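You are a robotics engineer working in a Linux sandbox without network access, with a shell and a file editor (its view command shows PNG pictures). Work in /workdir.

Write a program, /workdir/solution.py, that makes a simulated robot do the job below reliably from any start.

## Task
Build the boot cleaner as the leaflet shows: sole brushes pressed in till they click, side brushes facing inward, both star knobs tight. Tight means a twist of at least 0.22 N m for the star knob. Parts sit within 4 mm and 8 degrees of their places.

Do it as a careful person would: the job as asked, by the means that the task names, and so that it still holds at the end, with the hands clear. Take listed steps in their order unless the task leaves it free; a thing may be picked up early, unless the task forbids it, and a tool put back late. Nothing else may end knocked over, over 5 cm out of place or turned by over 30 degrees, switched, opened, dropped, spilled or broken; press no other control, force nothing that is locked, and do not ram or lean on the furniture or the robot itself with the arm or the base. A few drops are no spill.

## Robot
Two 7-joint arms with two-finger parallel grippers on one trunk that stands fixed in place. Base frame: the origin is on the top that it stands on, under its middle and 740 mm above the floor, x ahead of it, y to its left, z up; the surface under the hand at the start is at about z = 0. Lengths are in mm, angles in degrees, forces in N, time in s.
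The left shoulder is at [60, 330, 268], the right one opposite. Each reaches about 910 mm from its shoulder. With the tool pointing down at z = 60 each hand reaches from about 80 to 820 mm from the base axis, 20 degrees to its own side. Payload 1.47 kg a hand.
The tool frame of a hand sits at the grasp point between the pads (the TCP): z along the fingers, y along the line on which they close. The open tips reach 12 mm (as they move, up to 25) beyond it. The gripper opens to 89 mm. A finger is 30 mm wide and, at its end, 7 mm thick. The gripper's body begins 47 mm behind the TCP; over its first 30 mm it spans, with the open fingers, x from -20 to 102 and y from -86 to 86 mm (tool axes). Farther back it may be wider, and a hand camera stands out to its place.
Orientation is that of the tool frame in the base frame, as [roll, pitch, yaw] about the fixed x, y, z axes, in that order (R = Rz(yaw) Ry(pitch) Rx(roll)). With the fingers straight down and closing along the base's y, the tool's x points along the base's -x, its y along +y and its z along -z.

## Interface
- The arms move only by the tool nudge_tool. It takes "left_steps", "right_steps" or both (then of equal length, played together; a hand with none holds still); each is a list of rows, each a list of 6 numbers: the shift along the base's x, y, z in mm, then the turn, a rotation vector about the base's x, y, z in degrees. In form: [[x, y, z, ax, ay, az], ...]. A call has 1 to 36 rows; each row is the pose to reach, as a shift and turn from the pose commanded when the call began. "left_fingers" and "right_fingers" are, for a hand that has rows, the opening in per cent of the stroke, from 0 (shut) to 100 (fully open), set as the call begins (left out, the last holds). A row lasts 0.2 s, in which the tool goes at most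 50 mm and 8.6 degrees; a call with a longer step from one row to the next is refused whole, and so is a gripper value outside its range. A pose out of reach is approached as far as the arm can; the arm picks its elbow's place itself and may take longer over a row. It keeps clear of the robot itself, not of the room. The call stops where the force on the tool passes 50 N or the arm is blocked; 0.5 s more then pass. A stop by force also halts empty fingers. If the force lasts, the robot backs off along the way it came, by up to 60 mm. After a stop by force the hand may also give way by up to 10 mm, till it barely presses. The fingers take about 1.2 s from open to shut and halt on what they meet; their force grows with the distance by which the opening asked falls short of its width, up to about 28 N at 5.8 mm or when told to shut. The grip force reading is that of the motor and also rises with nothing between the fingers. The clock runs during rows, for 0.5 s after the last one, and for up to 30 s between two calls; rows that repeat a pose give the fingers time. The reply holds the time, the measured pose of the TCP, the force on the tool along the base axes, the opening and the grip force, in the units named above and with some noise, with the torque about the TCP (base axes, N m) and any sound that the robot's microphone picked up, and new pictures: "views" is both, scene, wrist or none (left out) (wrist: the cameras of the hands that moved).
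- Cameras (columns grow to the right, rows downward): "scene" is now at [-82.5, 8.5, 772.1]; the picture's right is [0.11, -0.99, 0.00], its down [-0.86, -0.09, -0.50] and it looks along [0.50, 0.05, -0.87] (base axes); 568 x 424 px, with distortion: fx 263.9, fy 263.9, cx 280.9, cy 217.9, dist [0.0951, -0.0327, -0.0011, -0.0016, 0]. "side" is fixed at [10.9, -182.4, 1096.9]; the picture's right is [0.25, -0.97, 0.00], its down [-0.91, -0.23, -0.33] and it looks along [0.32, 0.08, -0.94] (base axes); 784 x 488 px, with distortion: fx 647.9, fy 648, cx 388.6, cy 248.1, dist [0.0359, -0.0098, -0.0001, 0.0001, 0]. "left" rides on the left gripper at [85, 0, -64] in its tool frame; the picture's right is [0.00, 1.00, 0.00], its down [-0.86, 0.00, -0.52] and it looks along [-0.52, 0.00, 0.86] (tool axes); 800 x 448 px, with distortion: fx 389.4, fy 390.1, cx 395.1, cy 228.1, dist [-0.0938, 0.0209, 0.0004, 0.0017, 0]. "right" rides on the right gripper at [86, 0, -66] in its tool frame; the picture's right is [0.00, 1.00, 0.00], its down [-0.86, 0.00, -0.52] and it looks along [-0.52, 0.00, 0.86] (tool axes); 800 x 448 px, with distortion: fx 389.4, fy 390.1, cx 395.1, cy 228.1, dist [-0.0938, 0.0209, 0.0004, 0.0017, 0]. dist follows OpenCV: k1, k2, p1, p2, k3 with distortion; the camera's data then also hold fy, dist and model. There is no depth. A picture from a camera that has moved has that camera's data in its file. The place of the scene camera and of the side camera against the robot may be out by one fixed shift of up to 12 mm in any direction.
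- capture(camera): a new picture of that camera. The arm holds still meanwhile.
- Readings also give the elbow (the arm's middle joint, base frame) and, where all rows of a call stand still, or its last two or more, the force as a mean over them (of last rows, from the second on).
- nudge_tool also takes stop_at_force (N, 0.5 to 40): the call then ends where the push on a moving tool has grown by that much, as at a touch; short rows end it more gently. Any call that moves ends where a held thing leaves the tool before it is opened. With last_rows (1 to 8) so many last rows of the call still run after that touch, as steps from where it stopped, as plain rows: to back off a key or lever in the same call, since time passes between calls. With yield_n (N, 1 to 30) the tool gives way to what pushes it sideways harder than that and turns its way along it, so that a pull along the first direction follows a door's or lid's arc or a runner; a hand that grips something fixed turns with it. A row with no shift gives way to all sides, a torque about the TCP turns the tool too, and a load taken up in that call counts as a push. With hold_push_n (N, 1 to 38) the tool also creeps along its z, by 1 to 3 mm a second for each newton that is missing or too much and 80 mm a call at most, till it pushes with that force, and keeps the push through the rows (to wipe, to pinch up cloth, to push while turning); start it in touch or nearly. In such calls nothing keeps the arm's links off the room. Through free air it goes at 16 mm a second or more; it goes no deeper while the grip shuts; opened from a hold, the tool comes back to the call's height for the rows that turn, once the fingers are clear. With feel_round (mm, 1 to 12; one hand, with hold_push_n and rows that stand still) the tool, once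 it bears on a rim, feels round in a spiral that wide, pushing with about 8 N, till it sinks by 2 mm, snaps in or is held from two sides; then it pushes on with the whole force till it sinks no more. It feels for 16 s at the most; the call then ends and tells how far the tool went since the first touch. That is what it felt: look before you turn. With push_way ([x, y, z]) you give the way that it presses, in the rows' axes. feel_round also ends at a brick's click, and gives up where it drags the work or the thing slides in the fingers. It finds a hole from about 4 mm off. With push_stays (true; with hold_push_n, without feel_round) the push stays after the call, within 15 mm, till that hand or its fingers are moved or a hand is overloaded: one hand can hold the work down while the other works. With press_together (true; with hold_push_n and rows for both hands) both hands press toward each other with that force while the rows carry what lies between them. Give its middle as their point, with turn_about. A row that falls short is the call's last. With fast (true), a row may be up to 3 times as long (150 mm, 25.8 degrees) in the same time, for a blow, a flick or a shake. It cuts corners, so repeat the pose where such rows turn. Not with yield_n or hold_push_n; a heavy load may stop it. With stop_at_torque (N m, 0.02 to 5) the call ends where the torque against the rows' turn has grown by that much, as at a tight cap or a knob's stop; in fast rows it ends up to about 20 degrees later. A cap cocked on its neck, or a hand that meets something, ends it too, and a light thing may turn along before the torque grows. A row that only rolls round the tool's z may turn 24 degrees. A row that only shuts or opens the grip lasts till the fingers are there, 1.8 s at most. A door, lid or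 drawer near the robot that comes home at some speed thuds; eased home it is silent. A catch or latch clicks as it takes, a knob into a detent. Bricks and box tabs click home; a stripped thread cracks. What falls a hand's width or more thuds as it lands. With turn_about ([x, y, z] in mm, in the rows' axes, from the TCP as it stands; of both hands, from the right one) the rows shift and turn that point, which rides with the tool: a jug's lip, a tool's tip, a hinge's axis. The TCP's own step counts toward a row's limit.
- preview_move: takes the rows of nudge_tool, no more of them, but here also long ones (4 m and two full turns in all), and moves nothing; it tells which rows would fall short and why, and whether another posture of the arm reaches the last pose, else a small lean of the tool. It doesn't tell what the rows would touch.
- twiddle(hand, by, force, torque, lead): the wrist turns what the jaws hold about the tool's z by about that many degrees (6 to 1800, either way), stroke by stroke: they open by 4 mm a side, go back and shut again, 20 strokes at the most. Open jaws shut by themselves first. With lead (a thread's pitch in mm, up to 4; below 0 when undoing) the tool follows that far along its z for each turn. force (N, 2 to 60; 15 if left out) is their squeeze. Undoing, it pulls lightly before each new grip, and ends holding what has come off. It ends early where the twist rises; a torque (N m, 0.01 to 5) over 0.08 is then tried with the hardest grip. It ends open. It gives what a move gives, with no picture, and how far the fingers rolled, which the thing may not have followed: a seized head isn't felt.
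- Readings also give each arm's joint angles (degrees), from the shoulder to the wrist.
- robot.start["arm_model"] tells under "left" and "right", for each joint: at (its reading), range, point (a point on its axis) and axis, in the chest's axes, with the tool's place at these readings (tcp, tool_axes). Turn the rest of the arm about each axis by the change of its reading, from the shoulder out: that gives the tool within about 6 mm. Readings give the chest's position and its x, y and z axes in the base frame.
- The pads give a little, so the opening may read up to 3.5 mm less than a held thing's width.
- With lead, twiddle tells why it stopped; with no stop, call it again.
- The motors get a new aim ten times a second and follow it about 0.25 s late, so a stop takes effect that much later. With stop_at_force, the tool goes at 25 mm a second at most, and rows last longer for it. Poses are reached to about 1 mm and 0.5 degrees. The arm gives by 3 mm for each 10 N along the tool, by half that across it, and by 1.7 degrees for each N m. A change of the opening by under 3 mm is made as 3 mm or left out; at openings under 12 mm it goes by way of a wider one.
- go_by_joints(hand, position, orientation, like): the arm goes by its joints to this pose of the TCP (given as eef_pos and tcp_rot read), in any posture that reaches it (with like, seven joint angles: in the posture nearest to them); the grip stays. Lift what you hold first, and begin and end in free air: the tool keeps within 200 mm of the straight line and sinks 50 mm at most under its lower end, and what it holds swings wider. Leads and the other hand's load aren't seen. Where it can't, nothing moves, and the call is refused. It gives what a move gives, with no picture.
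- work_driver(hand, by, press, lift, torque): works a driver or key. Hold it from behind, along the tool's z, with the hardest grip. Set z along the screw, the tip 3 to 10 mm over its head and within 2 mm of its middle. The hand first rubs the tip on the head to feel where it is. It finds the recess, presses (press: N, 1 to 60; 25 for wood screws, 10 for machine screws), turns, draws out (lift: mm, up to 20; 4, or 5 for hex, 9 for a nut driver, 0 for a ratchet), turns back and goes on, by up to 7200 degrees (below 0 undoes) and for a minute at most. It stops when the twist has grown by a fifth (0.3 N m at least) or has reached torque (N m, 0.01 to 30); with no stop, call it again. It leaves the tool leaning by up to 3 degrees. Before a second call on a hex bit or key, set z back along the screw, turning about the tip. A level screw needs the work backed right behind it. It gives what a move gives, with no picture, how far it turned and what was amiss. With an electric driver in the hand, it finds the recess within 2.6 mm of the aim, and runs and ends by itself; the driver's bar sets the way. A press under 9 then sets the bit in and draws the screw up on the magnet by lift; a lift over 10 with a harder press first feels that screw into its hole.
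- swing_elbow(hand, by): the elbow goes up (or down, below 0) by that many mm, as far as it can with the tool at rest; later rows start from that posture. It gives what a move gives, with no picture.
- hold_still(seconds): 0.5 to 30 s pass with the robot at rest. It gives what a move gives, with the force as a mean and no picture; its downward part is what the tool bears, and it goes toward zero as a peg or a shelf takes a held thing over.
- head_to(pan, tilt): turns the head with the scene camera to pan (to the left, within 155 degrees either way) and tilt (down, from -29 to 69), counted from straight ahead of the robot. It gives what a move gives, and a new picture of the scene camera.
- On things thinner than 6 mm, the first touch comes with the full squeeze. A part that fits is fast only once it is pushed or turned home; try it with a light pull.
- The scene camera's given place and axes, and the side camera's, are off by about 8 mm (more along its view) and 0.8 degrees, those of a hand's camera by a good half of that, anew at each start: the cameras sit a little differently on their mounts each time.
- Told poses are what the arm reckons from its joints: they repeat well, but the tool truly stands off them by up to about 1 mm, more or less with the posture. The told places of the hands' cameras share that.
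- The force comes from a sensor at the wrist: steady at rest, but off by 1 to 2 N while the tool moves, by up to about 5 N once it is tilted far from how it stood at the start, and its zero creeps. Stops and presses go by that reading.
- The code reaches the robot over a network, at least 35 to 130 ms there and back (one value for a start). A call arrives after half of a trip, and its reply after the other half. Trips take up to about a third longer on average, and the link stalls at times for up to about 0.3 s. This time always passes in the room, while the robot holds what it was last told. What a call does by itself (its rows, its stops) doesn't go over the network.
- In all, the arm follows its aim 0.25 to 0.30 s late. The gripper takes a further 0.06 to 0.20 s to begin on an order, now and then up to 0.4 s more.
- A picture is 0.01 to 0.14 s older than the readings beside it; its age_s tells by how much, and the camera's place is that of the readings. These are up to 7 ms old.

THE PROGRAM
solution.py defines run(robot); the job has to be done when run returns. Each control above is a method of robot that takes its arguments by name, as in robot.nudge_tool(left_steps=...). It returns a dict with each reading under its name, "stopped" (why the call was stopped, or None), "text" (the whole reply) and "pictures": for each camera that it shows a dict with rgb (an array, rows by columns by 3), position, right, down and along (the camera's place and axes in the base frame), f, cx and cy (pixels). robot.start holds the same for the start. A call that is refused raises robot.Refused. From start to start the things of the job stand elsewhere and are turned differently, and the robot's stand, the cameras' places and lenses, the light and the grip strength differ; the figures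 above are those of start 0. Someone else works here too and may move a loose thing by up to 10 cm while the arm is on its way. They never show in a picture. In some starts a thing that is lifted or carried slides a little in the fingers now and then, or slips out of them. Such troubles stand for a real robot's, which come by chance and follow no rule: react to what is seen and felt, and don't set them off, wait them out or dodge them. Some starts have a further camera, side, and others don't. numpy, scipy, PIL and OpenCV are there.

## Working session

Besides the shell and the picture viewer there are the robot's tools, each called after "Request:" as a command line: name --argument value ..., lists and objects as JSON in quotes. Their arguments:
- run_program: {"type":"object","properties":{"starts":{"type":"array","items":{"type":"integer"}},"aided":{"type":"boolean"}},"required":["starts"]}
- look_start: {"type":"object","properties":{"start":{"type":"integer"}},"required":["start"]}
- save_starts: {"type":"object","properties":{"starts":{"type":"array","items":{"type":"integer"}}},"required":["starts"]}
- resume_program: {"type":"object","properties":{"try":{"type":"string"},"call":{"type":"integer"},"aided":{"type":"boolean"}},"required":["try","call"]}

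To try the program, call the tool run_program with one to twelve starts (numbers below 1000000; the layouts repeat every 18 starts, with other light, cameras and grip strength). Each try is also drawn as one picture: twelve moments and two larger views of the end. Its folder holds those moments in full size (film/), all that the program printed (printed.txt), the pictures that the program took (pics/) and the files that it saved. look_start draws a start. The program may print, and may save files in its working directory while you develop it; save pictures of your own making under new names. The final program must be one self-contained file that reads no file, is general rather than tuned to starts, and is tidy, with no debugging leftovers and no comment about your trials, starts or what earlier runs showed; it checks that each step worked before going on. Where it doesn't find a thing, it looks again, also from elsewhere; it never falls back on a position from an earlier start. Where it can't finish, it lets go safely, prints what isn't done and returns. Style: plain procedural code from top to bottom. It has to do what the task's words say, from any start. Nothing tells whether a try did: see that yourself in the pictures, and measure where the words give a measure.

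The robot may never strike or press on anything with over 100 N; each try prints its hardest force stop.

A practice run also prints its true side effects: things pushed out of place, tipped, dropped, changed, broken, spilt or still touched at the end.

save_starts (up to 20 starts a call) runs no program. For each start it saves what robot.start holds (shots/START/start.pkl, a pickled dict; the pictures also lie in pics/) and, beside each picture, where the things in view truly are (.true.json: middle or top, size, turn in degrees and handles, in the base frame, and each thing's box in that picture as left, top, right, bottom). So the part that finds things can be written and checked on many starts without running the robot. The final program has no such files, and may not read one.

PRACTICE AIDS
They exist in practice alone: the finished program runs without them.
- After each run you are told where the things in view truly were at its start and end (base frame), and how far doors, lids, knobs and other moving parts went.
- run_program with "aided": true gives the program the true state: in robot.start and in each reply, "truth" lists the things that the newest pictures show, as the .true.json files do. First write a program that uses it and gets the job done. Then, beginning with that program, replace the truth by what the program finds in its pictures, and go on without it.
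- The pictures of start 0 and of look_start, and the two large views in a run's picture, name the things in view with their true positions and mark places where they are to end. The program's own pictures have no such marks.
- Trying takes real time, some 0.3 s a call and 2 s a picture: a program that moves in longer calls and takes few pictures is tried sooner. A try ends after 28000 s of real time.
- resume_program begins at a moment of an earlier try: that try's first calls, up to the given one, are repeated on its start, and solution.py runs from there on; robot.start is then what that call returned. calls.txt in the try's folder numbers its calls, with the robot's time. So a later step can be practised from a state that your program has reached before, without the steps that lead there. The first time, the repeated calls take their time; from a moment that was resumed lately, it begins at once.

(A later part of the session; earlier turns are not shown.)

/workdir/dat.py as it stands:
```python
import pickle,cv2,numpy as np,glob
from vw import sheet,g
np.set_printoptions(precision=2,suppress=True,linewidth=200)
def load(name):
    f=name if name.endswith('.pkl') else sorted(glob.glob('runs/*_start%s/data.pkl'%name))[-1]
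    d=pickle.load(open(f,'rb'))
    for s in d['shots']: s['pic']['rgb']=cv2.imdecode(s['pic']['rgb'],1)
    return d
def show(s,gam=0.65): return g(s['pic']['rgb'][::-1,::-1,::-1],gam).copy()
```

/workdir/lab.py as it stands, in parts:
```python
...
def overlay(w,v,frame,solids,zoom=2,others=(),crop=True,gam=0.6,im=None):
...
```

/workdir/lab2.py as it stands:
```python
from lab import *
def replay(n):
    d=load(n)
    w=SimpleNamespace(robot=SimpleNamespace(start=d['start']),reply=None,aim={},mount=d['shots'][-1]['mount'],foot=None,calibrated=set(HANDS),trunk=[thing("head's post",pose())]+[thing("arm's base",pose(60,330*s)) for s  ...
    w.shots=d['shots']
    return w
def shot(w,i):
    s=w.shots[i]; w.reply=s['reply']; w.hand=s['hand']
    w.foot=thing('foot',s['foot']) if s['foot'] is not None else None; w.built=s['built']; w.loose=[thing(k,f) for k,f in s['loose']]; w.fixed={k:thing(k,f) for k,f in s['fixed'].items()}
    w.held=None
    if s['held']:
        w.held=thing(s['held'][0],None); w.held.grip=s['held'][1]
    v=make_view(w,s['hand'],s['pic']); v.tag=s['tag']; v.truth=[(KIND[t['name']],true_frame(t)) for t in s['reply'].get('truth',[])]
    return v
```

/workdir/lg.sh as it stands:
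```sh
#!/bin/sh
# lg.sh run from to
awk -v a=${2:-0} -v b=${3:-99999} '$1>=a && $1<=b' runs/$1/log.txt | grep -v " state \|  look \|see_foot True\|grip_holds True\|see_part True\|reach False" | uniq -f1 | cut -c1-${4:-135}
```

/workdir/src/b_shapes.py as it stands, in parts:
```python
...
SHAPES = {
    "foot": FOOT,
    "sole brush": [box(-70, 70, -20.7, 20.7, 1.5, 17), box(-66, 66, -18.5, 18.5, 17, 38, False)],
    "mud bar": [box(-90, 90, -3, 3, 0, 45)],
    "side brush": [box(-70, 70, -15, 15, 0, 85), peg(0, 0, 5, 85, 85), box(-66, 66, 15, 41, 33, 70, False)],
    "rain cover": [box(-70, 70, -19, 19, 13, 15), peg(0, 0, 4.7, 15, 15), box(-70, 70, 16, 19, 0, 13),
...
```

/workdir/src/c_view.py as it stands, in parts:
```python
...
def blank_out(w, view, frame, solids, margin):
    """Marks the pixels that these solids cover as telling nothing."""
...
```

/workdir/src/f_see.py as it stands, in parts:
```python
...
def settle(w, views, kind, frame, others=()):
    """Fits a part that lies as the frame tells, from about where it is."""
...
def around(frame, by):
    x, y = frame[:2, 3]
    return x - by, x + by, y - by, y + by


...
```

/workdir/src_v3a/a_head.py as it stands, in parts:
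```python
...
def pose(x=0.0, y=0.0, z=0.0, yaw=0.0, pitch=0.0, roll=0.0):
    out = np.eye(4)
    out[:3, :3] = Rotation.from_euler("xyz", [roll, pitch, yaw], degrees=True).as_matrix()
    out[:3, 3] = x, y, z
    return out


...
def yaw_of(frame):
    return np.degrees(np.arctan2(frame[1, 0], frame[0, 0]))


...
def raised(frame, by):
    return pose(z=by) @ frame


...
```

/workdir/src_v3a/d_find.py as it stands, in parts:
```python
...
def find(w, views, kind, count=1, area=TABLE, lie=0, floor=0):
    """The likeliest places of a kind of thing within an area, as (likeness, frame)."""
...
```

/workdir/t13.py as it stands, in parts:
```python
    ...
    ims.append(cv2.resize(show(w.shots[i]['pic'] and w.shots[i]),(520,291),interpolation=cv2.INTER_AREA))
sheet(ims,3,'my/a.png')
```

```bash
cd /workdir && ./lg.sh 024_start42 0 290 200; ./lg.sh 024_start36 400 1110 150 | grep -v "haul\|close_on" | tail -75
```

```text
  59.8 calib right [1.8 -0.7 -1.7 0.1 0.4 -0.2] [374.7 99.3 -0.1] 0.83
  79.0 calib left [-0.9 1.5 1.9 -0.0 -0.2 0.2] [371.8 101.1 0.0] 0.80
  79.0 parts False sole[272 349 168] sole[387 502 138] sole[262 -93 -180] side[569 273 -175] side[463 -176 119] rain[216 178 93] rain[132 45 117] star[124 237 6] star[267 -200 1]
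 146.6 parts False sole[383 506 139] sole[262 -93 0] sole[271 341 169] side[566 273 -175] side[463 -176 119] rain[216 178 93] rain[132 46 118] star[124 237 6] star[267 -200 1]
 146.6 PLAN sole brush [383 506 0] tilt 0 left 0 w 66 side 0 direct
 194.5  close_on True [-0.1 0.0 -0.3 0.0 0.0 0.0] 0.74
 200.8   haul True [404 101 95]
 200.8   grip_holds False 56:1.6 13:0.9
 200.8 PUT DOWN
 207.9   haul True [546 152 57]
 207.9     reply l [546.3 151.8 50.0] err [0 0 26] F [-0 1 0] o 41.9 F  u 17.8
 212.7  put down at [546 153 161]
 212.7 PLAN sole brush [271 341 0] tilt 0 left 0 w 66 side 0 direct
 227.3  close_on True [0.8 -0.0 0.4 0.0 0.0 0.0] 0.74
 232.0   haul True [405 101 95]
 236.5     reply l [404.0 100.0 44.5] err [-0 -1 3] F [-1 -0 0] o 41.9 F  u 12.8
 238.3  lower_into True 12.8 [0 0]
 242.8     reply l [371.8 101.8 74.6] err [0 1 7] F [0 0 0] o 0.0 F  
 244.9     reply l [371.6 101.5 73.3] err [0 0 0] F [-10 7 26] o 0.0  heard: snap 
 247.1     reply l [371.9 101.5 93.2] err [0 0 -10] F [0 0 -1] o 0.0   
 248.4  press_home True
 248.4 PLAN sole brush [262 -93 0] tilt 0 left 0 w 66 side 0 direct
 263.0  close_on True [-0.9 0.0 -0.6 0.0 0.0 0.0] 0.90
 268.8 INJECTED DROP sole brush [297 149 81]
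 271.1 fetch RAISED Lost was dropped on purpose
 286.6   identify sole brush 4 None
 286.6     TRUTH [([373.0, 100.0, 31.0], 0), ([546.0, 120.0, 27.0], 29), ([266.0, 151.0, 55.0], 20)]
 871.4 PLAN side brush [190 137 0] tilt 0 right 0 w 54 side 0 direct
 889.9     reply r [388.5 166.7 130.7] err [0 1 12] F [0 2 -2] o 30.1 F  u 34.2
 895.7     reply r [388.9 165.7 131.1] err [-1 0 13] F [-2 1 -2] o 30.1 F  u 34.6
 898.8     reply r [388.7 165.9 131.1] err [2 0 13] F [0 3 -2] o 30.1 F  u 34.6
 902.1     reply r [388.5 166.1 130.8] err [-1 2 12] F [-0 1 -2] o 30.1 F  u 34.3
 905.2     reply r [388.9 167.3 131.0] err [-0 1 13] F [-0 0 -3] o 30.1 F  u 34.5
 908.4     reply r [388.9 166.7 130.5] err [2 2 12] F [-0 0 -2] o 30.1 F  u 34.0
 911.6     reply r [387.0 167.2 130.4] err [-1 0 12] F [0 -0 -2] o 30.1 F  u 33.9
 914.7     reply r [388.9 167.0 130.0] err [-2 3 12] F [-0 0 -2] o 30.1 F  u 33.5
 917.8     reply r [389.0 166.8 130.3] err [-2 0 12] F [-2 0 -2] o 30.1 F  u 33.8
 920.0     reply r [389.0 165.2 133.8] err [3 1 0] F [1 2 -2] o 30.1   u 37.3
 920.9     reply r [388.4 166.9 130.4] err [3 3 12] F [0 1 -2] o 30.1 F  u 33.9
 923.9     reply r [387.0 166.9 130.5] err [1 -0 12] F [3 -0 -2] o 30.1 F  u 34.0
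 926.1     reply r [389.0 166.4 134.2] err [-3 1 -0] F [-2 0 -3] o 30.1   u 37.7
 927.0     reply r [389.0 166.2 130.6] err [-3 1 12] F [-2 -1 -2] o 30.1 F  u 34.1
 929.3     reply r [387.3 165.3 133.4] err [2 -0 -0] F [1 1 -3] o 30.1   u 36.9
 930.0     reply r [386.8 166.5 129.9] err [2 1 11] F [-0 1 -2] o 30.1 F  u 33.4
 933.3     reply r [387.0 166.2 130.5] err [-1 3 12] F [1 0 -3] o 30.1 F  u 34.0
 936.5     reply r [388.9 167.3 130.6] err [0 -1 12] F [0 -0 -3] o 30.1 F  u 34.1
 938.7     reply r [389.0 164.9 135.8] err [-1 2 1] F [-1 2 -2] o 30.1   u 39.3
 939.8     reply r [389.0 166.6 130.0] err [-1 4 12] F [-0 0 -2] o 30.1 F  u 33.5
 942.9     reply r [389.3 167.1 130.2] err [-1 -1 12] F [-2 -2 -2] o 30.1 F  u 33.7
 945.1     reply r [387.9 165.1 134.1] err [2 2 1] F [1 2 -2] o 30.1   u 37.6
 946.0     reply r [388.0 165.6 130.3] err [2 3 12] F [-0 1 -2] o 30.1 F  u 33.8
 948.3     reply r [387.2 165.9 133.7] err [0 -2 -1] F [2 2 -2] o 30.1   u 37.2
 949.0     reply r [387.0 167.6 129.5] err [0 -1 11] F [1 0 -3] o 30.1 F  u 33.0
 951.3     reply r [389.4 164.9 134.1] err [-3 1 0] F [-2 3 -4] o 30.1   u 37.6
 952.4     reply r [388.9 166.8 129.6] err [-4 3 11] F [0 0 -3] o 30.1 F  u 33.1
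 954.8     reply r [389.7 167.2 134.5] err [-3 1 0] F [-4 -0 -3] o 30.1   u 38.0
 955.6     reply r [389.5 167.4 130.2] err [-3 1 12] F [-0 -1 -3] o 30.1 F  u 33.7
 957.8     reply r [386.8 164.9 134.8] err [3 0 -0] F [5 4 -5] o 30.1   u 38.3
 958.9     reply r [387.1 166.9 129.6] err [3 2 11] F [3 0 11] o 30.1   u 33.1
 960.2     reply r [387.0 166.4 129.7] err [-0 -0 -5] F [5 2 4] o 30.1   u 33.2
 961.0     reply r [387.0 166.7 129.6] err [3 -0 -0] F [6 0 10] o 30.1   u 33.1
 961.7     reply r [386.3 167.3 125.2] err [2 0 7] F [3 -4 20] o 30.4   u 28.7
 962.9     reply r [386.3 167.3 125.2] err [0 0 -5] F [5 0 12] o 30.4   u 28.7
 963.6   grip_holds False 53:2.4 69:3.6
 963.6  lower_into False 28.7 [0 108]
 963.6 PUT DOWN
 963.6     reply r [164.0 134.5 103.1] err [-6 -3 -18] F [0 0 -3] o 30.1   u 6.6
 974.6     reply r [190.4 137.5 91.4] err [0 -0 3] F [0 -0 -3] o 30.1 F  u -5.1
 980.6  put down at [190 137 202]
 980.6 PLAN side brush [190 137 0] tilt 0 right 0 w 54 side 0 direct
1000.0     reply r [389.0 166.2 183.9] err [0 1 66] F [0 0 -3] o 30.1 F  u 87.6
1003.7     reply r [390.1 164.9 184.0] err [-0 -0 66] F [-0 2 -3] o 30.1 F  u 87.7
1006.8     reply r [387.0 167.0 129.9] err [0 1 12] F [0 2 -2] o 30.1 F  u 33.6
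1012.2     reply r [388.6 166.1 130.1] err [-1 2 12] F [0 1 -2] o 30.1 F  u 33.8
1015.4     reply r [388.8 167.3 130.3] err [-1 1 12] F [-1 -0 -3] o 30.1 F  u 34.0
1018.6     reply r [388.8 165.5 130.6] err [1 1 12] F [-1 2 -1] o 30.1 F  u 34.3
1021.7     reply r [387.8 166.5 129.9] err [-0 -0 12] F [-0 1 -1] o 30.1 F  u 33.6
1024.1     reply r [388.7 164.7 134.3] err [-3 1 -0] F [-1 5 -3] o 30.1   u 38.0
1025.0     reply r [389.0 165.9 130.2] err [-2 2 12] F [0 1 -3] o 30.1 F  u 33.9
1028.1     reply r [389.2 167.4 130.2] err [-2 1 12] F [-2 -1 -2] o 30.1 F  u 33.9
1031.2     reply r [388.9 165.2 130.2] err [3 1 12] F [1 3 -2] o 30.1 F  u 33.9
1034.4     reply r [386.7 166.5 129.8] err [1 -0 11] F [2 2 -2] o 30.1 F  u 33.5
1037.0     reply r [389.2 165.2 132.6] err [-3 0 -1] F [-0 3 -3] o 30.1   u 36.3
1038.0     reply r [389.0 166.7 129.8] err [-3 2 11] F [-0 1 -3] o 30.1 F  u 33.5
1041.1     reply r [386.9 166.4 129.7] err [2 1 11] F [2 1 -2] o 30.1 F  u 33.4
1043.6     reply r [386.7 164.7 133.3] err [-2 2 -0] F [5 7 -5] o 30.1   u 37.0
1044.5     reply r [387.0 166.9 129.5] err [-1 4 11] F [1 2 12] o 30.1   u 33.2
1045.8     reply r [386.8 165.7 129.7] err [-0 -1 -5] F [2 4 5] o 30.1   u 33.4
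1047.3     reply r [388.0 167.3 122.6] err [-1 -1 4] F [-2 -4 21] o 30.1   u 26.3
1048.5     reply r [389.1 167.1 108.2] err [0 -1 4] F [1 0 -3] o 30.1 F  u 11.9
1051.4  lower_into True 11.9 [0 108]
1053.7   see_seated True [-2.3 2.7 0.2 0.0 0.0 0.2] 0.43
1053.7 PLAN rain cover [157 -6 0] tilt 0 right 0 w 62 side 0 direct
1077.4     reply r [372.1 -49.0 111.7] err [0 1 4] F [0 0 -0] o 38.0 F  u 85.0
1079.6  lower_into True 85.0 [0 -108]
1081.9   see_seated True [-0.3 -0.6 -0.1 0.0 0.0 -0.1] 0.91
1081.9 PLAN rain cover [319 -250 0] tilt 0 right 0 w 62 side 0 direct
1093.3     reply r [362.8 -100.3 150.7] err [-26 -266 0] F [0 0 -1] o 0.0  the held thing left the tool; the commanded pose   u 124.2
1096.5 take_reply RAISED Lost slipped in the fingers
1109.3   identify rain cover 4 ('[360 -140 0 7 0]', True, False)
1109.3     TRUTH mine [360 -140 7] true ([360.0, -139.0, 8.0], -83.0, 0)
1109.3 PLAN rain cover [360 -140 0] tilt 0 right 0 w 50 side 0 direct
```

View /workdir/runs/024_start42/film.png

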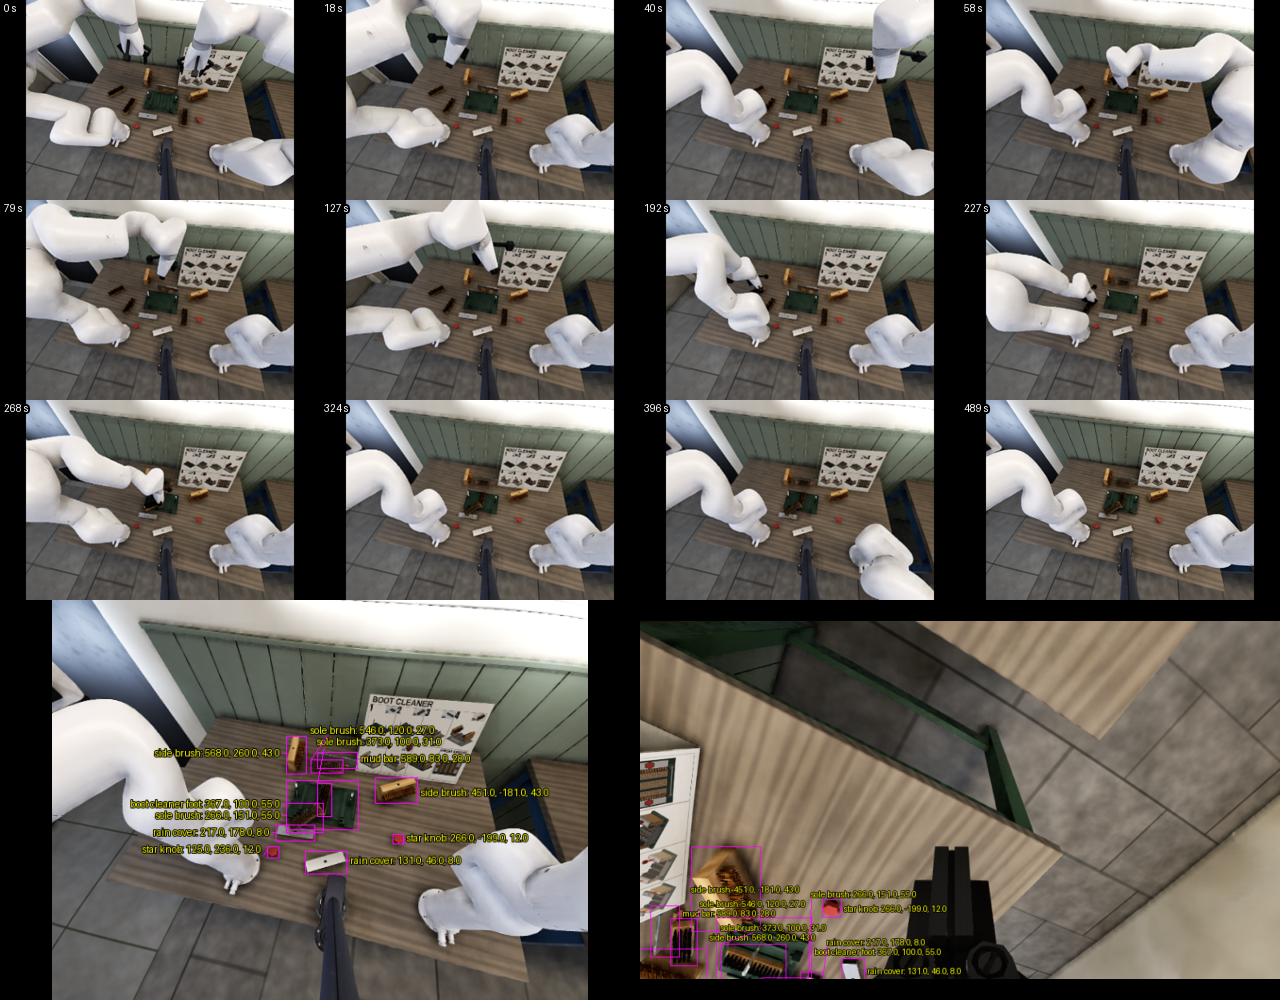

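```bash
cd /workdir && cat lab.py t23.py t18.py; python3 -c "
import pickle
d=pickle.load(open('runs/024_start42/data.pkl','rb'))
for i,s in enumerate(d['shots'][:32]): print(i,s['hand'],s['tag'],[(t['name'],t['centre'],t['yaw']) for t in s['reply'].get('truth',[]) if t['name'] in('mud bar',)])
print(d['shots'][5]['reply']['truth'][:2])
print({t['name'] for s in d['shots'] for t in s['reply'].get('truth',[])})
"
```

```text
from dat import *
import types,glob
for f in sorted(glob.glob('src/*.py')): exec(compile(open(f).read(),f,'exec'))
KIND={'boot cleaner foot':'foot','side brush':'side brush','rain cover':'rain cover','mud bar':'mud bar','sole brush':'sole brush','star knob':'star knob','boot cleaner leaflet':'leaflet','slotted rest':'rest'}
def true_frame(t):
    k=KIND[t['name']]; x,y,_=t['centre']; z=t['foot_top_z'][0]
    if k=='foot': return pose(x,y,0,t['yaw']+90)@pose(6.5)
    if k in('mud bar','rest','star knob'): return pose(x,y,z,t['yaw'])
    if k=='leaflet': return pose(x,y,0,t['yaw']+90)
    T=pose(x,y,z,t['yaw']-90)
    return T@pose(0,-13) if k=='side brush' else T
def world(d):
    w=SimpleNamespace(robot=SimpleNamespace(start=d['start']),reply=None,aim={},mount={h:np.eye(4) for h in HANDS},things=[],foot=None,calibrated=set(),trunk=[thing("head's post",pose())]+[thing("arm's base",pose(60,330*s)) for s in (-1,1)])
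    w.truth=[(KIND[t['name']],true_frame(t)) for t in d['truth']]
    w.views=[]
    for s in d['shots']:
        w.reply=s['reply']; v=make_view(w,s['hand'],s['pic']); v.tag=s['tag']; w.views.append(v)
    return w
def vshow(v,gam=0.65): return g(v.picture['rgb'][:,:,::-1],gam).copy()
SETS=['16','20','21','22','25','26']

def overlay(w,v,frame,solids,zoom=2,others=(),crop=True,gam=0.6,im=None):
    eye=eye_of(w,v); le=carry(inv(frame),eye[:3,3]); P,_=edge_points(solids,le); P=P[~hidden(P,le,solids)]
    uv=project(v,eye,carry(frame,P))
    if im is None: im=cv2.resize(vshow(v,gam)*(0.6+0.4*v.free[...,None]),None,fx=zoom,fy=zoom,interpolation=cv2.INTER_CUBIC).clip(0,255).astype(np.uint8)
    q=((uv+0.5)*zoom-0.5).round().astype(int)
    for a,b in q: cv2.circle(im,(int(a),int(b)),1,(255,0,255),-1)
    if crop:
        lo=np.clip(q.min(0)-25,0,None); hi=np.clip(q.max(0)+25,30,None); im=im[lo[1]:hi[1],lo[0]:hi[0]]
    return im[::-1,::-1].copy()
def err(T,F,sym=360):
    d=inv(T)@F; a=(yaw_of(d)+sym/2)%sym-sym/2
    return np.array([d[0,3],d[1,3],d[2,3],a])
FLAT=[20,20,0,0,0,10]
def calib(w):
    sv=[v for v in w.views if v.tag=='survey']
    s,F=find(w,sv,'foot')[0]
    out={}
    for h in HANDS:
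        fv=[v for v in w.views if v.tag in('foot','survey') and v.hand==h]
        F,s1=fit(w,fv,F,[PLATE],FLAT,(30,15,8,5),name='green',calibrate=True)
        c=[fit(w,fv,G,FOOT,FLAT,(4,3)) for G in (F,F@pose(-13,yaw=180))]
        F=max(c,key=lambda c:c[1])[0]
        F,s2=fit(w,fv,F,FOOT,FLAT,(4,3,2,2),calibrate=True)
        w.calibrated.add(h)
        for v in w.views:
            if v.hand==h: blank_robot(w,v)
        out[h]=(F,s,s1,c[0][1],c[1][1],s2)
    return out
def ready(n):
    w=world(load(n)); M=pickle.load(open('my/mounts.pkl','rb')); w.mount=M[n][0]; w.calibrated=set(HANDS); w.feet=M[n][1]
    for v in w.views: blank_robot(w,v)
    return w
SYM={'side brush':360,'foot':360,'leaflet':360,'star knob':0.001}
def judge(w,kind,found):
    out=[]
    for s,F in found:
        T=min((T for k,T in w.truth if k==kind),key=lambda T:np.linalg.norm(T[:2,3]-F[:2,3])); e=err(T,F,SYM.get(kind,180))
        out.append('%.2f(%.0f,%.0f,%.0f)'%(s,e[0],e[1],e[3]))
    return ' '.join(out)
from lab2 import *
import sys,glob
# survey regression: weakest true and strongest false (likeness, share) per kind
for p in sys.argv[1:]:
    try: w=replay(p+'/data.pkl')
    except Exception as e: continue
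    idx=[i for i,s in enumerate(w.shots[:20]) if s['tag']=='look_from']
    if len(idx)<18 or len(w.shots)<21: continue
    vs=[shot(w,i) for i in idx]; shot(w,20)
    truth={}
    for v in vs:
        for k,T in v.truth:
            if not any(np.linalg.norm(T[:2,3]-U[:2,3])<15 for U in truth.setdefault(k,[])): truth[k].append(T)
    if not truth:
        for k,f in w.shots[20]['loose']: truth.setdefault(k,[]).append(f)
    lf=find(w,vs,'leaflet',2); out=[]
    for v in vs: blank_out(w,v,lf[0][1],SHAPES['leaflet'],3)
    for k,d in PARTS.items():
        F=find(w,vs,'rest' if k=='mud bar' else k,len(d.seats)+2); T=[];N=[]
        for s,f in F:
            f,sh=settle(w,vs,k,raised(f,6*(k=='mud bar')))
            ok=any(np.linalg.norm(f[:2,3]-U[:2,3])<12 for U in truth.get(k,[]))
            (T if ok else N).append((sh+s/2,s,sh))
        out.append('%s %s/%s'%(k[:2],'%.2f(%.2f %.2f)'%min(T) if len(T)>=len(d.seats) else 'MISS','%.2f(%.2f %.2f)'%max(N,default=(0,0,0))))
    print(p[5:],' '.join(out),flush=True)
from lab2 import *
import time,sys
cases=[(31,23,26,'sole brush'),(31,34,37,'sole brush'),(31,52,55,'mud bar'),(32,81,84,'rain cover'),(32,89,92,'rain cover'),(32,108,111,'star knob'),(35,25,28,'sole brush'),(35,39,42,'sole brush'),(35,89,92,'sole brush'),(37,49,52,'side brush'),(37,71,73,'rain cover'),(37,80,83,'rain cover'),(37,99,99,'rain cover')]
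if len(sys.argv)>1: cases=[cases[int(a)] for a in sys.argv[1:]]
for n,a,b,kind in cases:
    w=replay('runs/018_start%d/data.pkl'%n)
    vs=[shot(w,i) for i in range(a,b+1)]
    c=np.mean([v.tool[:2,3] for v in vs],axis=0)
    t=time.time(); found=list(guesses(w,vs,kind,around(pose(*c),170))); t=time.time()-t
    tr=[x for i in range(a,b+1) for x in w.shots[i]['reply']['truth'] if x['name']==kind]
    print(n,a,kind,'%.1fs'%t)
    for s,p in sorted(found,key=first)[::-1][:3]:
        f=p.frame;P=carry(f,np.vstack([corners(q) for q in SHAPES[kind]])); m=(P.min(0)+P.max(0))/2
        T=min(tr,key=lambda x:np.linalg.norm(x['centre'][:2]-m[:2]),default=None)
        print('   %.2f'%s,'seat' if p.place is not None else p.exact,m.round(0),'z',P[:,2].min().round(),P[:,2].max().round(),'yaw %.0f tilt %.0f'%(yaw_of(f),tilt_of(f)),'| true',T and (T['centre'],T['foot_top_z'],T['yaw'],T['tilt']))
0 left look_from [('mud bar', [498.0, 72.0, 29.0], -93.0)]
1 left look_from [('mud bar', [498.0, 72.0, 29.0], -93.0)]
2 left look_from [('mud bar', [498.0, 72.0, 29.0], -93.0)]
3 left look_from [('mud bar', [498.0, 72.0, 29.0], -93.0)]
4 left look_from [('mud bar', [498.0, 72.0, 29.0], -93.0)]
5 right look_from [('mud bar', [498.0, 72.0, 29.0], -93.0)]
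6 right look_from [('mud bar', [498.0, 72.0, 29.0], -93.0)]
7 right look_from [('mud bar', [498.0, 72.0, 29.0], -93.0)]
8 right look_from [('mud bar', [498.0, 72.0, 29.0], -93.0)]
9 right look_from [('mud bar', [498.0, 72.0, 29.0], -93.0)]
10 right look_from [('mud bar', [498.0, 72.0, 29.0], -93.0)]
11 right look_from [('mud bar', [498.0, 72.0, 29.0], -93.0)]
12 right look_from [('mud bar', [498.0, 72.0, 29.0], -93.0)]
13 right look_from [('mud bar', [498.0, 72.0, 29.0], -93.0)]
14 right look_from [('mud bar', [498.0, 72.0, 29.0], -93.0)]
15 left look_from [('mud bar', [498.0, 72.0, 29.0], -93.0)]
16 left look_from [('mud bar', [498.0, 72.0, 29.0], -93.0)]
17 left look_from [('mud bar', [498.0, 72.0, 29.0], -93.0)]
18 left look_from [('mud bar', [498.0, 72.0, 29.0], -93.0)]
19 left look_from [('mud bar', [498.0, 72.0, 29.0], -93.0)]
20 left look_from [('mud bar', [498.0, 72.0, 29.0], -93.0)]
21 left look_from [('mud bar', [498.0, 72.0, 29.0], -93.0)]
22 left look_from [('mud bar', [498.0, 72.0, 29.0], -93.0)]
23 left look_from [('mud bar', [498.0, 72.0, 29.0], -93.0)]
24 left look_from [('mud bar', [498.0, 72.0, 29.0], -93.0)]
25 right look_from [('mud bar', [498.0, 72.0, 29.0], -93.0)]
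26 right look_from [('mud bar', [498.0, 72.0, 29.0], -93.0)]
27 right look_from [('mud bar', [498.0, 72.0, 29.0], -93.0)]
28 right look_from [('mud bar', [498.0, 72.0, 29.0], -93.0)]
29 right look_from [('mud bar', [498.0, 72.0, 29.0], -93.0)]
30 left see_part [('mud bar', [498.0, 72.0, 29.0], -93.0)]
31 left see_between [('mud bar', [498.0, 72.0, 29.0], -93.0)]
[{'name': 'boot cleaner foot', 'centre': [366.0, 100.0, 55.0], 'size': [270.0, 183.0, 109.0], 'yaw': -90.0, 'tilt': 0, 'foot_top_z': [0.0, 109.0]}, {'name': 'side brush', 'centre': [568.0, 260.0, 43.0], 'size': [56.0, 140.0, 85.0], 'yaw': -85.0, 'tilt': 0, 'foot_top_z': [0.0, 85.0]}]
{'slotted rest', 'sole brush', 'side brush', 'rain cover', 'boot cleaner foot', 'boot cleaner leaflet', 'star knob', 'mud bar'}
```

```bash
cd /workdir && cat > t26.py <<'E'
from lab2 import *
w=replay('runs/024_start42/data.pkl')
vs=[shot(w,i) for i in range(20)]; shot(w,30)
print(w.fixed['leaflet'].frame[:2,3], yaw_of(w.fixed['leaflet'].frame), [(k,T[:2,3].round()) for k,T in vs[1].truth if k in('leaflet','rest')])
for v in vs: blank_out(w,v,w.fixed['leaflet'].frame,SHAPES['leaflet'],3)
for s,f in find(w,vs,'rest',4):
    f2,sh=settle(w,vs,'mud bar',raised(f,6)); print('%.2f'%s,f[:2,3],round(yaw_of(f)),f2[:2,3].round(),'%.2f'%sh)
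for s,f in find(w,vs,'rest',1,around(pose(498,72),10)):
    f2,sh=settle(w,vs,'mud bar',raised(f,6)); print('true %.2f'%s,f[:2,3],round(yaw_of(f)),f2[:2,3].round(),'%.2f'%sh)
T=pose(498,72,6,-93)
ims=[overlay(w,vs[i],T,SHAPES['mud bar'],2,gam=0.8) for i in (0,1,3,4,6,8,9,10,12,15)]
H=300
ims=[cv2.resize(im,None,fx=min(H/im.shape[0],400/im.shape[1]),fy=min(H/im.shape[0],400/im.shape[1])) for im in ims if im.size]
ims=[np.pad(im,((0,H+1-im.shape[0]),(0,401-im.shape[1]),(0,0))) for im in ims]
while len(ims)%4: ims.append(ims[0]*0)
cv2.imwrite('my/a.png',np.vstack([np.hstack(ims[i:i+4]) for i in range(0,len(ims),4)]))
E
python3 t26.py
```

```text
[ 660. -220.] 0.0 []
0.69 [498.  72.] 86 [498.  74.] 0.45
0.31 [216. 192.] 96 [215. 195.] 0.13
0.22 [132.  60.] 118 [131.  65.] 0.24
0.17 [ 258. -614.] 56 [ 251. -622.] 0.34
true 0.69 [498.  72.] 86 [498.  74.] 0.45
```

View /workdir/my/a.png

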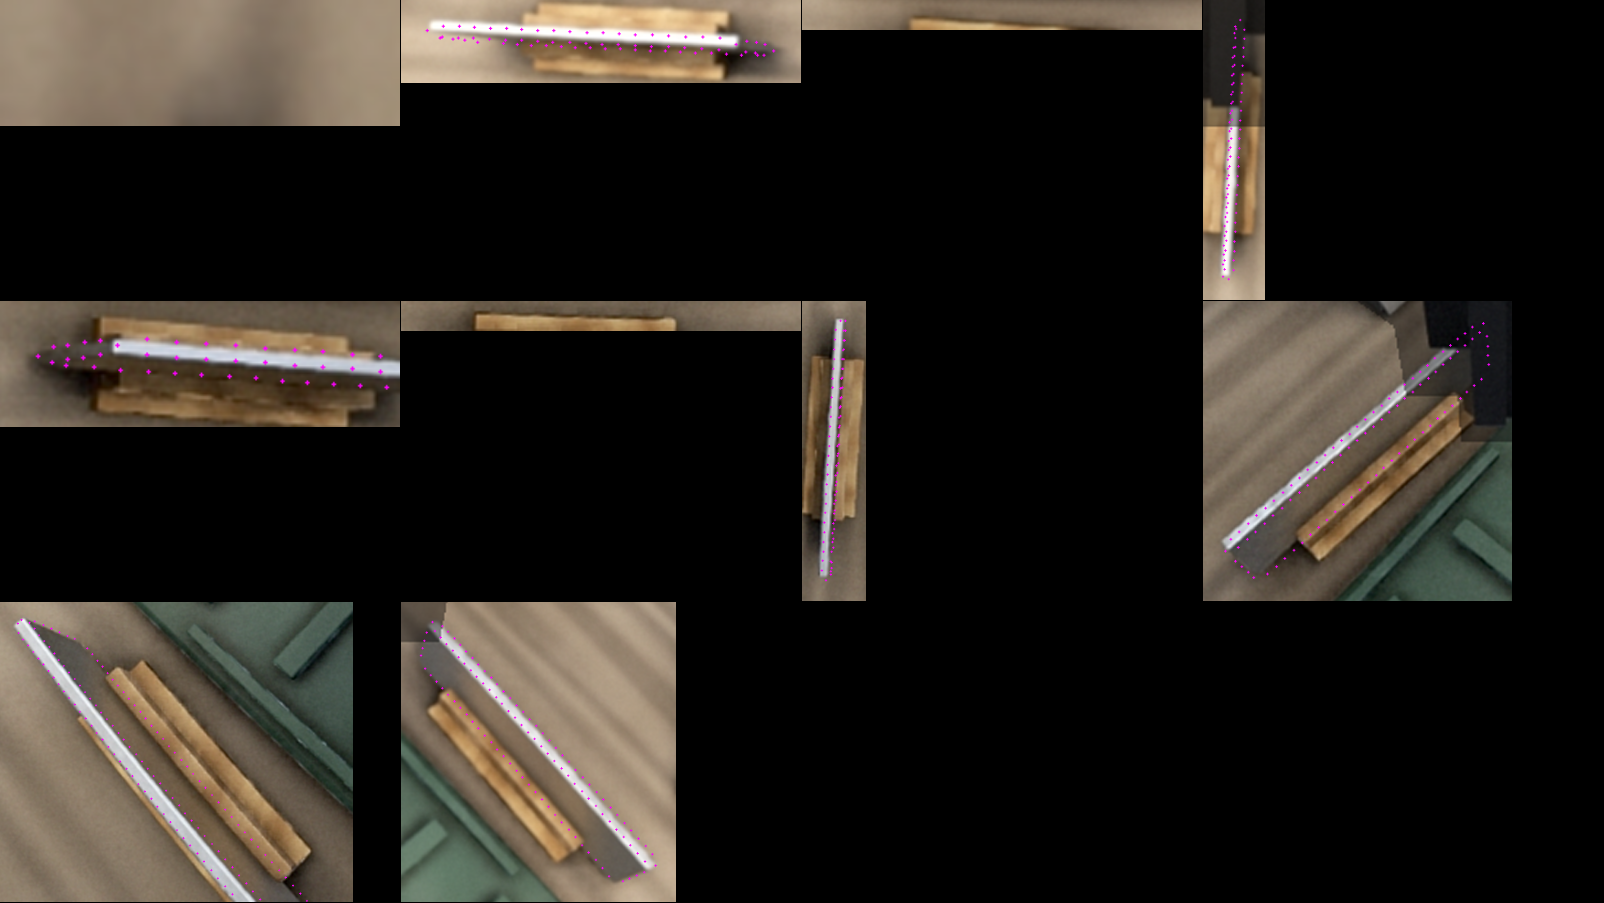

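```bash
cd /workdir && cp -r src src_v3b && cat > mkcases.py <<'E'
from lab2 import *
import glob,re,pickle,sys
cases=[]
for p in sorted(glob.glob('runs/0*/log.txt')):
    run=p.split('/')[1]
    if run<'018': continue
    ids=[(float(m[1]),m[2],int(m[3])) for m in (re.match(r'\s*([\d.]+)\s+identify (\w+ \w+) (\d+)',l) for l in open(p)) if m]
    if not ids: continue
    try: d=pickle.load(open('runs/%s/data.pkl'%run,'rb'))
    except Exception as e: continue
    S=d['shots']
    if len(S)<21 or 'fixed' not in S[0]: continue
    seen=[]
    for t,kind,n in ids:
        idx=[i for i,s in enumerate(S) if s['reply']['clock']<=t+0.06][-n:]
        if not n or any(S[i]['tag']!='look_from' for i in idx): continue
        s=S[idx[-1]]
        known=[f[:3,3] for k,f in s['loose'] if k==kind]+[(s['foot']@pl)[:3,3] for k,pl in s['built'] if k==kind]
        tr={tuple(x['centre']):x for i in idx for x in S[i]['reply'].get('truth',[]) if x['name']==kind}
        tr=[x for x in tr.values() if not any(np.linalg.norm(k[:2]-x['centre'][:2])<17 and abs(k[2]-x['foot_top_z'][0])<8 for k in known)]
        key=(kind,n>6,tuple(tuple(x['centre']) for x in tr))
        if key in seen: continue
        seen.append(key)
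        cases.append(dict(run=run,kind=kind,idx=idx,truth=tr))
        print(len(cases)-1,run[:3]+run[9:],kind[:4],len(idx),[(*map(int,x['centre']),x['tilt']) for x in tr])
pickle.dump(cases,open('my/cases.pkl','wb'))
E
python3 mkcases.py | paste - - | column -t -s$'\t' | cut -c1-170
```

```text
bash: column: command not found
```

```bash
cd /workdir && python3 mkcases.py > my/cases.txt; paste - - < my/cases.txt | cut -c1-190
```

```text
0 01831 sole 4 [(432, 494, 19, 0)]	1 01831 mud  4 [(495, 192, 13, 82)]
2 01832 rain 4 [(345, -206, 8, 0)]	3 01832 rain 4 [(338, -189, 8, 0)]
4 01835 sole 4 [(369, 34, 35, 3)]	5 01835 sole 4 [(364, 35, 32, 0)]
6 01835 sole 4 []	7 01837 side 4 [(267, 215, 43, 0)]
8 01837 rain 3 [(79, 137, 8, 0)]	9 01837 rain 4 [(332, -293, 8, 0), (79, 137, 8, 0)]
10 01837 rain 1 [(332, -100, 104, 19), (80, 137, 8, 0)]	11 02231 sole 4 [(420, 290, 36, 165)]
12 02231 sole 4 [(410, 390, 19, 180)]	13 02433 sole 4 [(439, 149, 37, 15)]
14 02433 mud  4 [(353, 27, 53, 90)]	15 02433 mud  4 [(309, -140, 3, 90)]
16 02433 mud  4 [(234, 13, 3, 90)]	17 02433 mud  4 [(247, 14, 3, 90)]
18 02433 mud  4 [(252, 16, 3, 90)]	19 02433 mud  4 [(257, 17, 3, 90)]
20 02436 sole 4 [(430, 143, 38, 0)]	21 02436 side 4 [(578, 62, 35, 61)]
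22 02436 side 4 [(580, 62, 34, 63)]	23 02436 side 4 [(466, 235, 28, 90)]
24 02436 rain 4 [(360, -139, 8, 0)]	25 02436 rain 4 [(415, 83, 48, 103)]
26 02436 rain 10 [(415, 83, 48, 103)]	27 02438 sole 4 [(302, 221, 19, 180)]
28 02438 sole 4 [(289, 8, 56, 33)]	29 02438 sole 10 [(289, 8, 56, 33)]
30 02439 mud  4 [(368, 115, 53, 90)]	31 02439 mud  4 [(355, 442, 3, 90)]
32 02439 mud  4 [(246, 163, 25, 83)]	33 02439 mud  4 [(472, -101, 3, 90)]
34 02439 side 4 [(184, 84, 33, 64)]	35 02439 side 10 [(184, 84, 33, 64)]
36 02439 side 4 [(321, -81, 23, 59)]	37 02439 rain 4 [(361, -73, 8, 180)]
38 02439 star 4 []	39 02439 star 10 []
40 02439 star 4 [(203, -38, 18, 94)]	41 02439 star 4 [(202, -36, 14, 56)]
42 02440 sole 4 [(222, 78, 24, 158)]	43 02440 sole 4 [(376, 166, 32, 0)]
44 02440 rain 4 [(325, -68, 8, 0)]	45 02440 rain 4 [(405, 105, 58, 180)]
46 02440 rain 4 []	47 02440 rain 4 [(246, -98, 8, 0)]
48 02440 star 4 [(377, 313, 18, 94)]	49 02440 star 4 [(330, -9, 112, 0), (377, 313, 18, 94)]
50 02440 star 10 [(330, -9, 112, 0), (377, 313, 18, 94)]	51 02441 mud  4 [(303, -5, 73, 0)]
52 02441 mud  4 [(246, 15, 50, 10)]	53 02441 side 4 [(378, 201, 43, 0)]
54 02441 side 4 [(326, -165, 27, 54)]	55 02441 rain 4 [(119, 162, 19, 90)]
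56 02441 rain 10 [(119, 162, 19, 90)]	57 02441 rain 4 [(344, -172, 8, 0), (119, 162, 19, 90)]
58 02441 star 4 [(338, -107, 112, 0)]	59 02441 star 10 [(338, -107, 112, 0)]
60 02442 sole 4 [(266, 151, 55, 20)]	61 02442 sole 10 [(266, 151, 55, 20)]
62 02443 sole 4 [(311, -96, 40, 98)]	63 02443 sole 4 [(252, 80, 21, 98)]
64 02443 sole 4 [(252, 80, 21, 98), (285, -335, 19, 0)]	65 02443 sole 4 [(252, 80, 21, 98), (196, -192, 19, 0)]
66 02443 sole 4 [(261, 70, 19, 0)]	67 02443 mud  4 [(252, -125, 24, 90)]
68 02443 mud  4 [(232, 96, 3, 90)]	69 02443 mud  4 [(309, -123, 53, 91)]
70 02443 mud  4 [(251, 80, 3, 90)]	71 02443 rain 4 [(337, -410, 8, 0)]
72 02443 rain 4 [(227, 87, 8, 0)]	73 02443 rain 4 []
```

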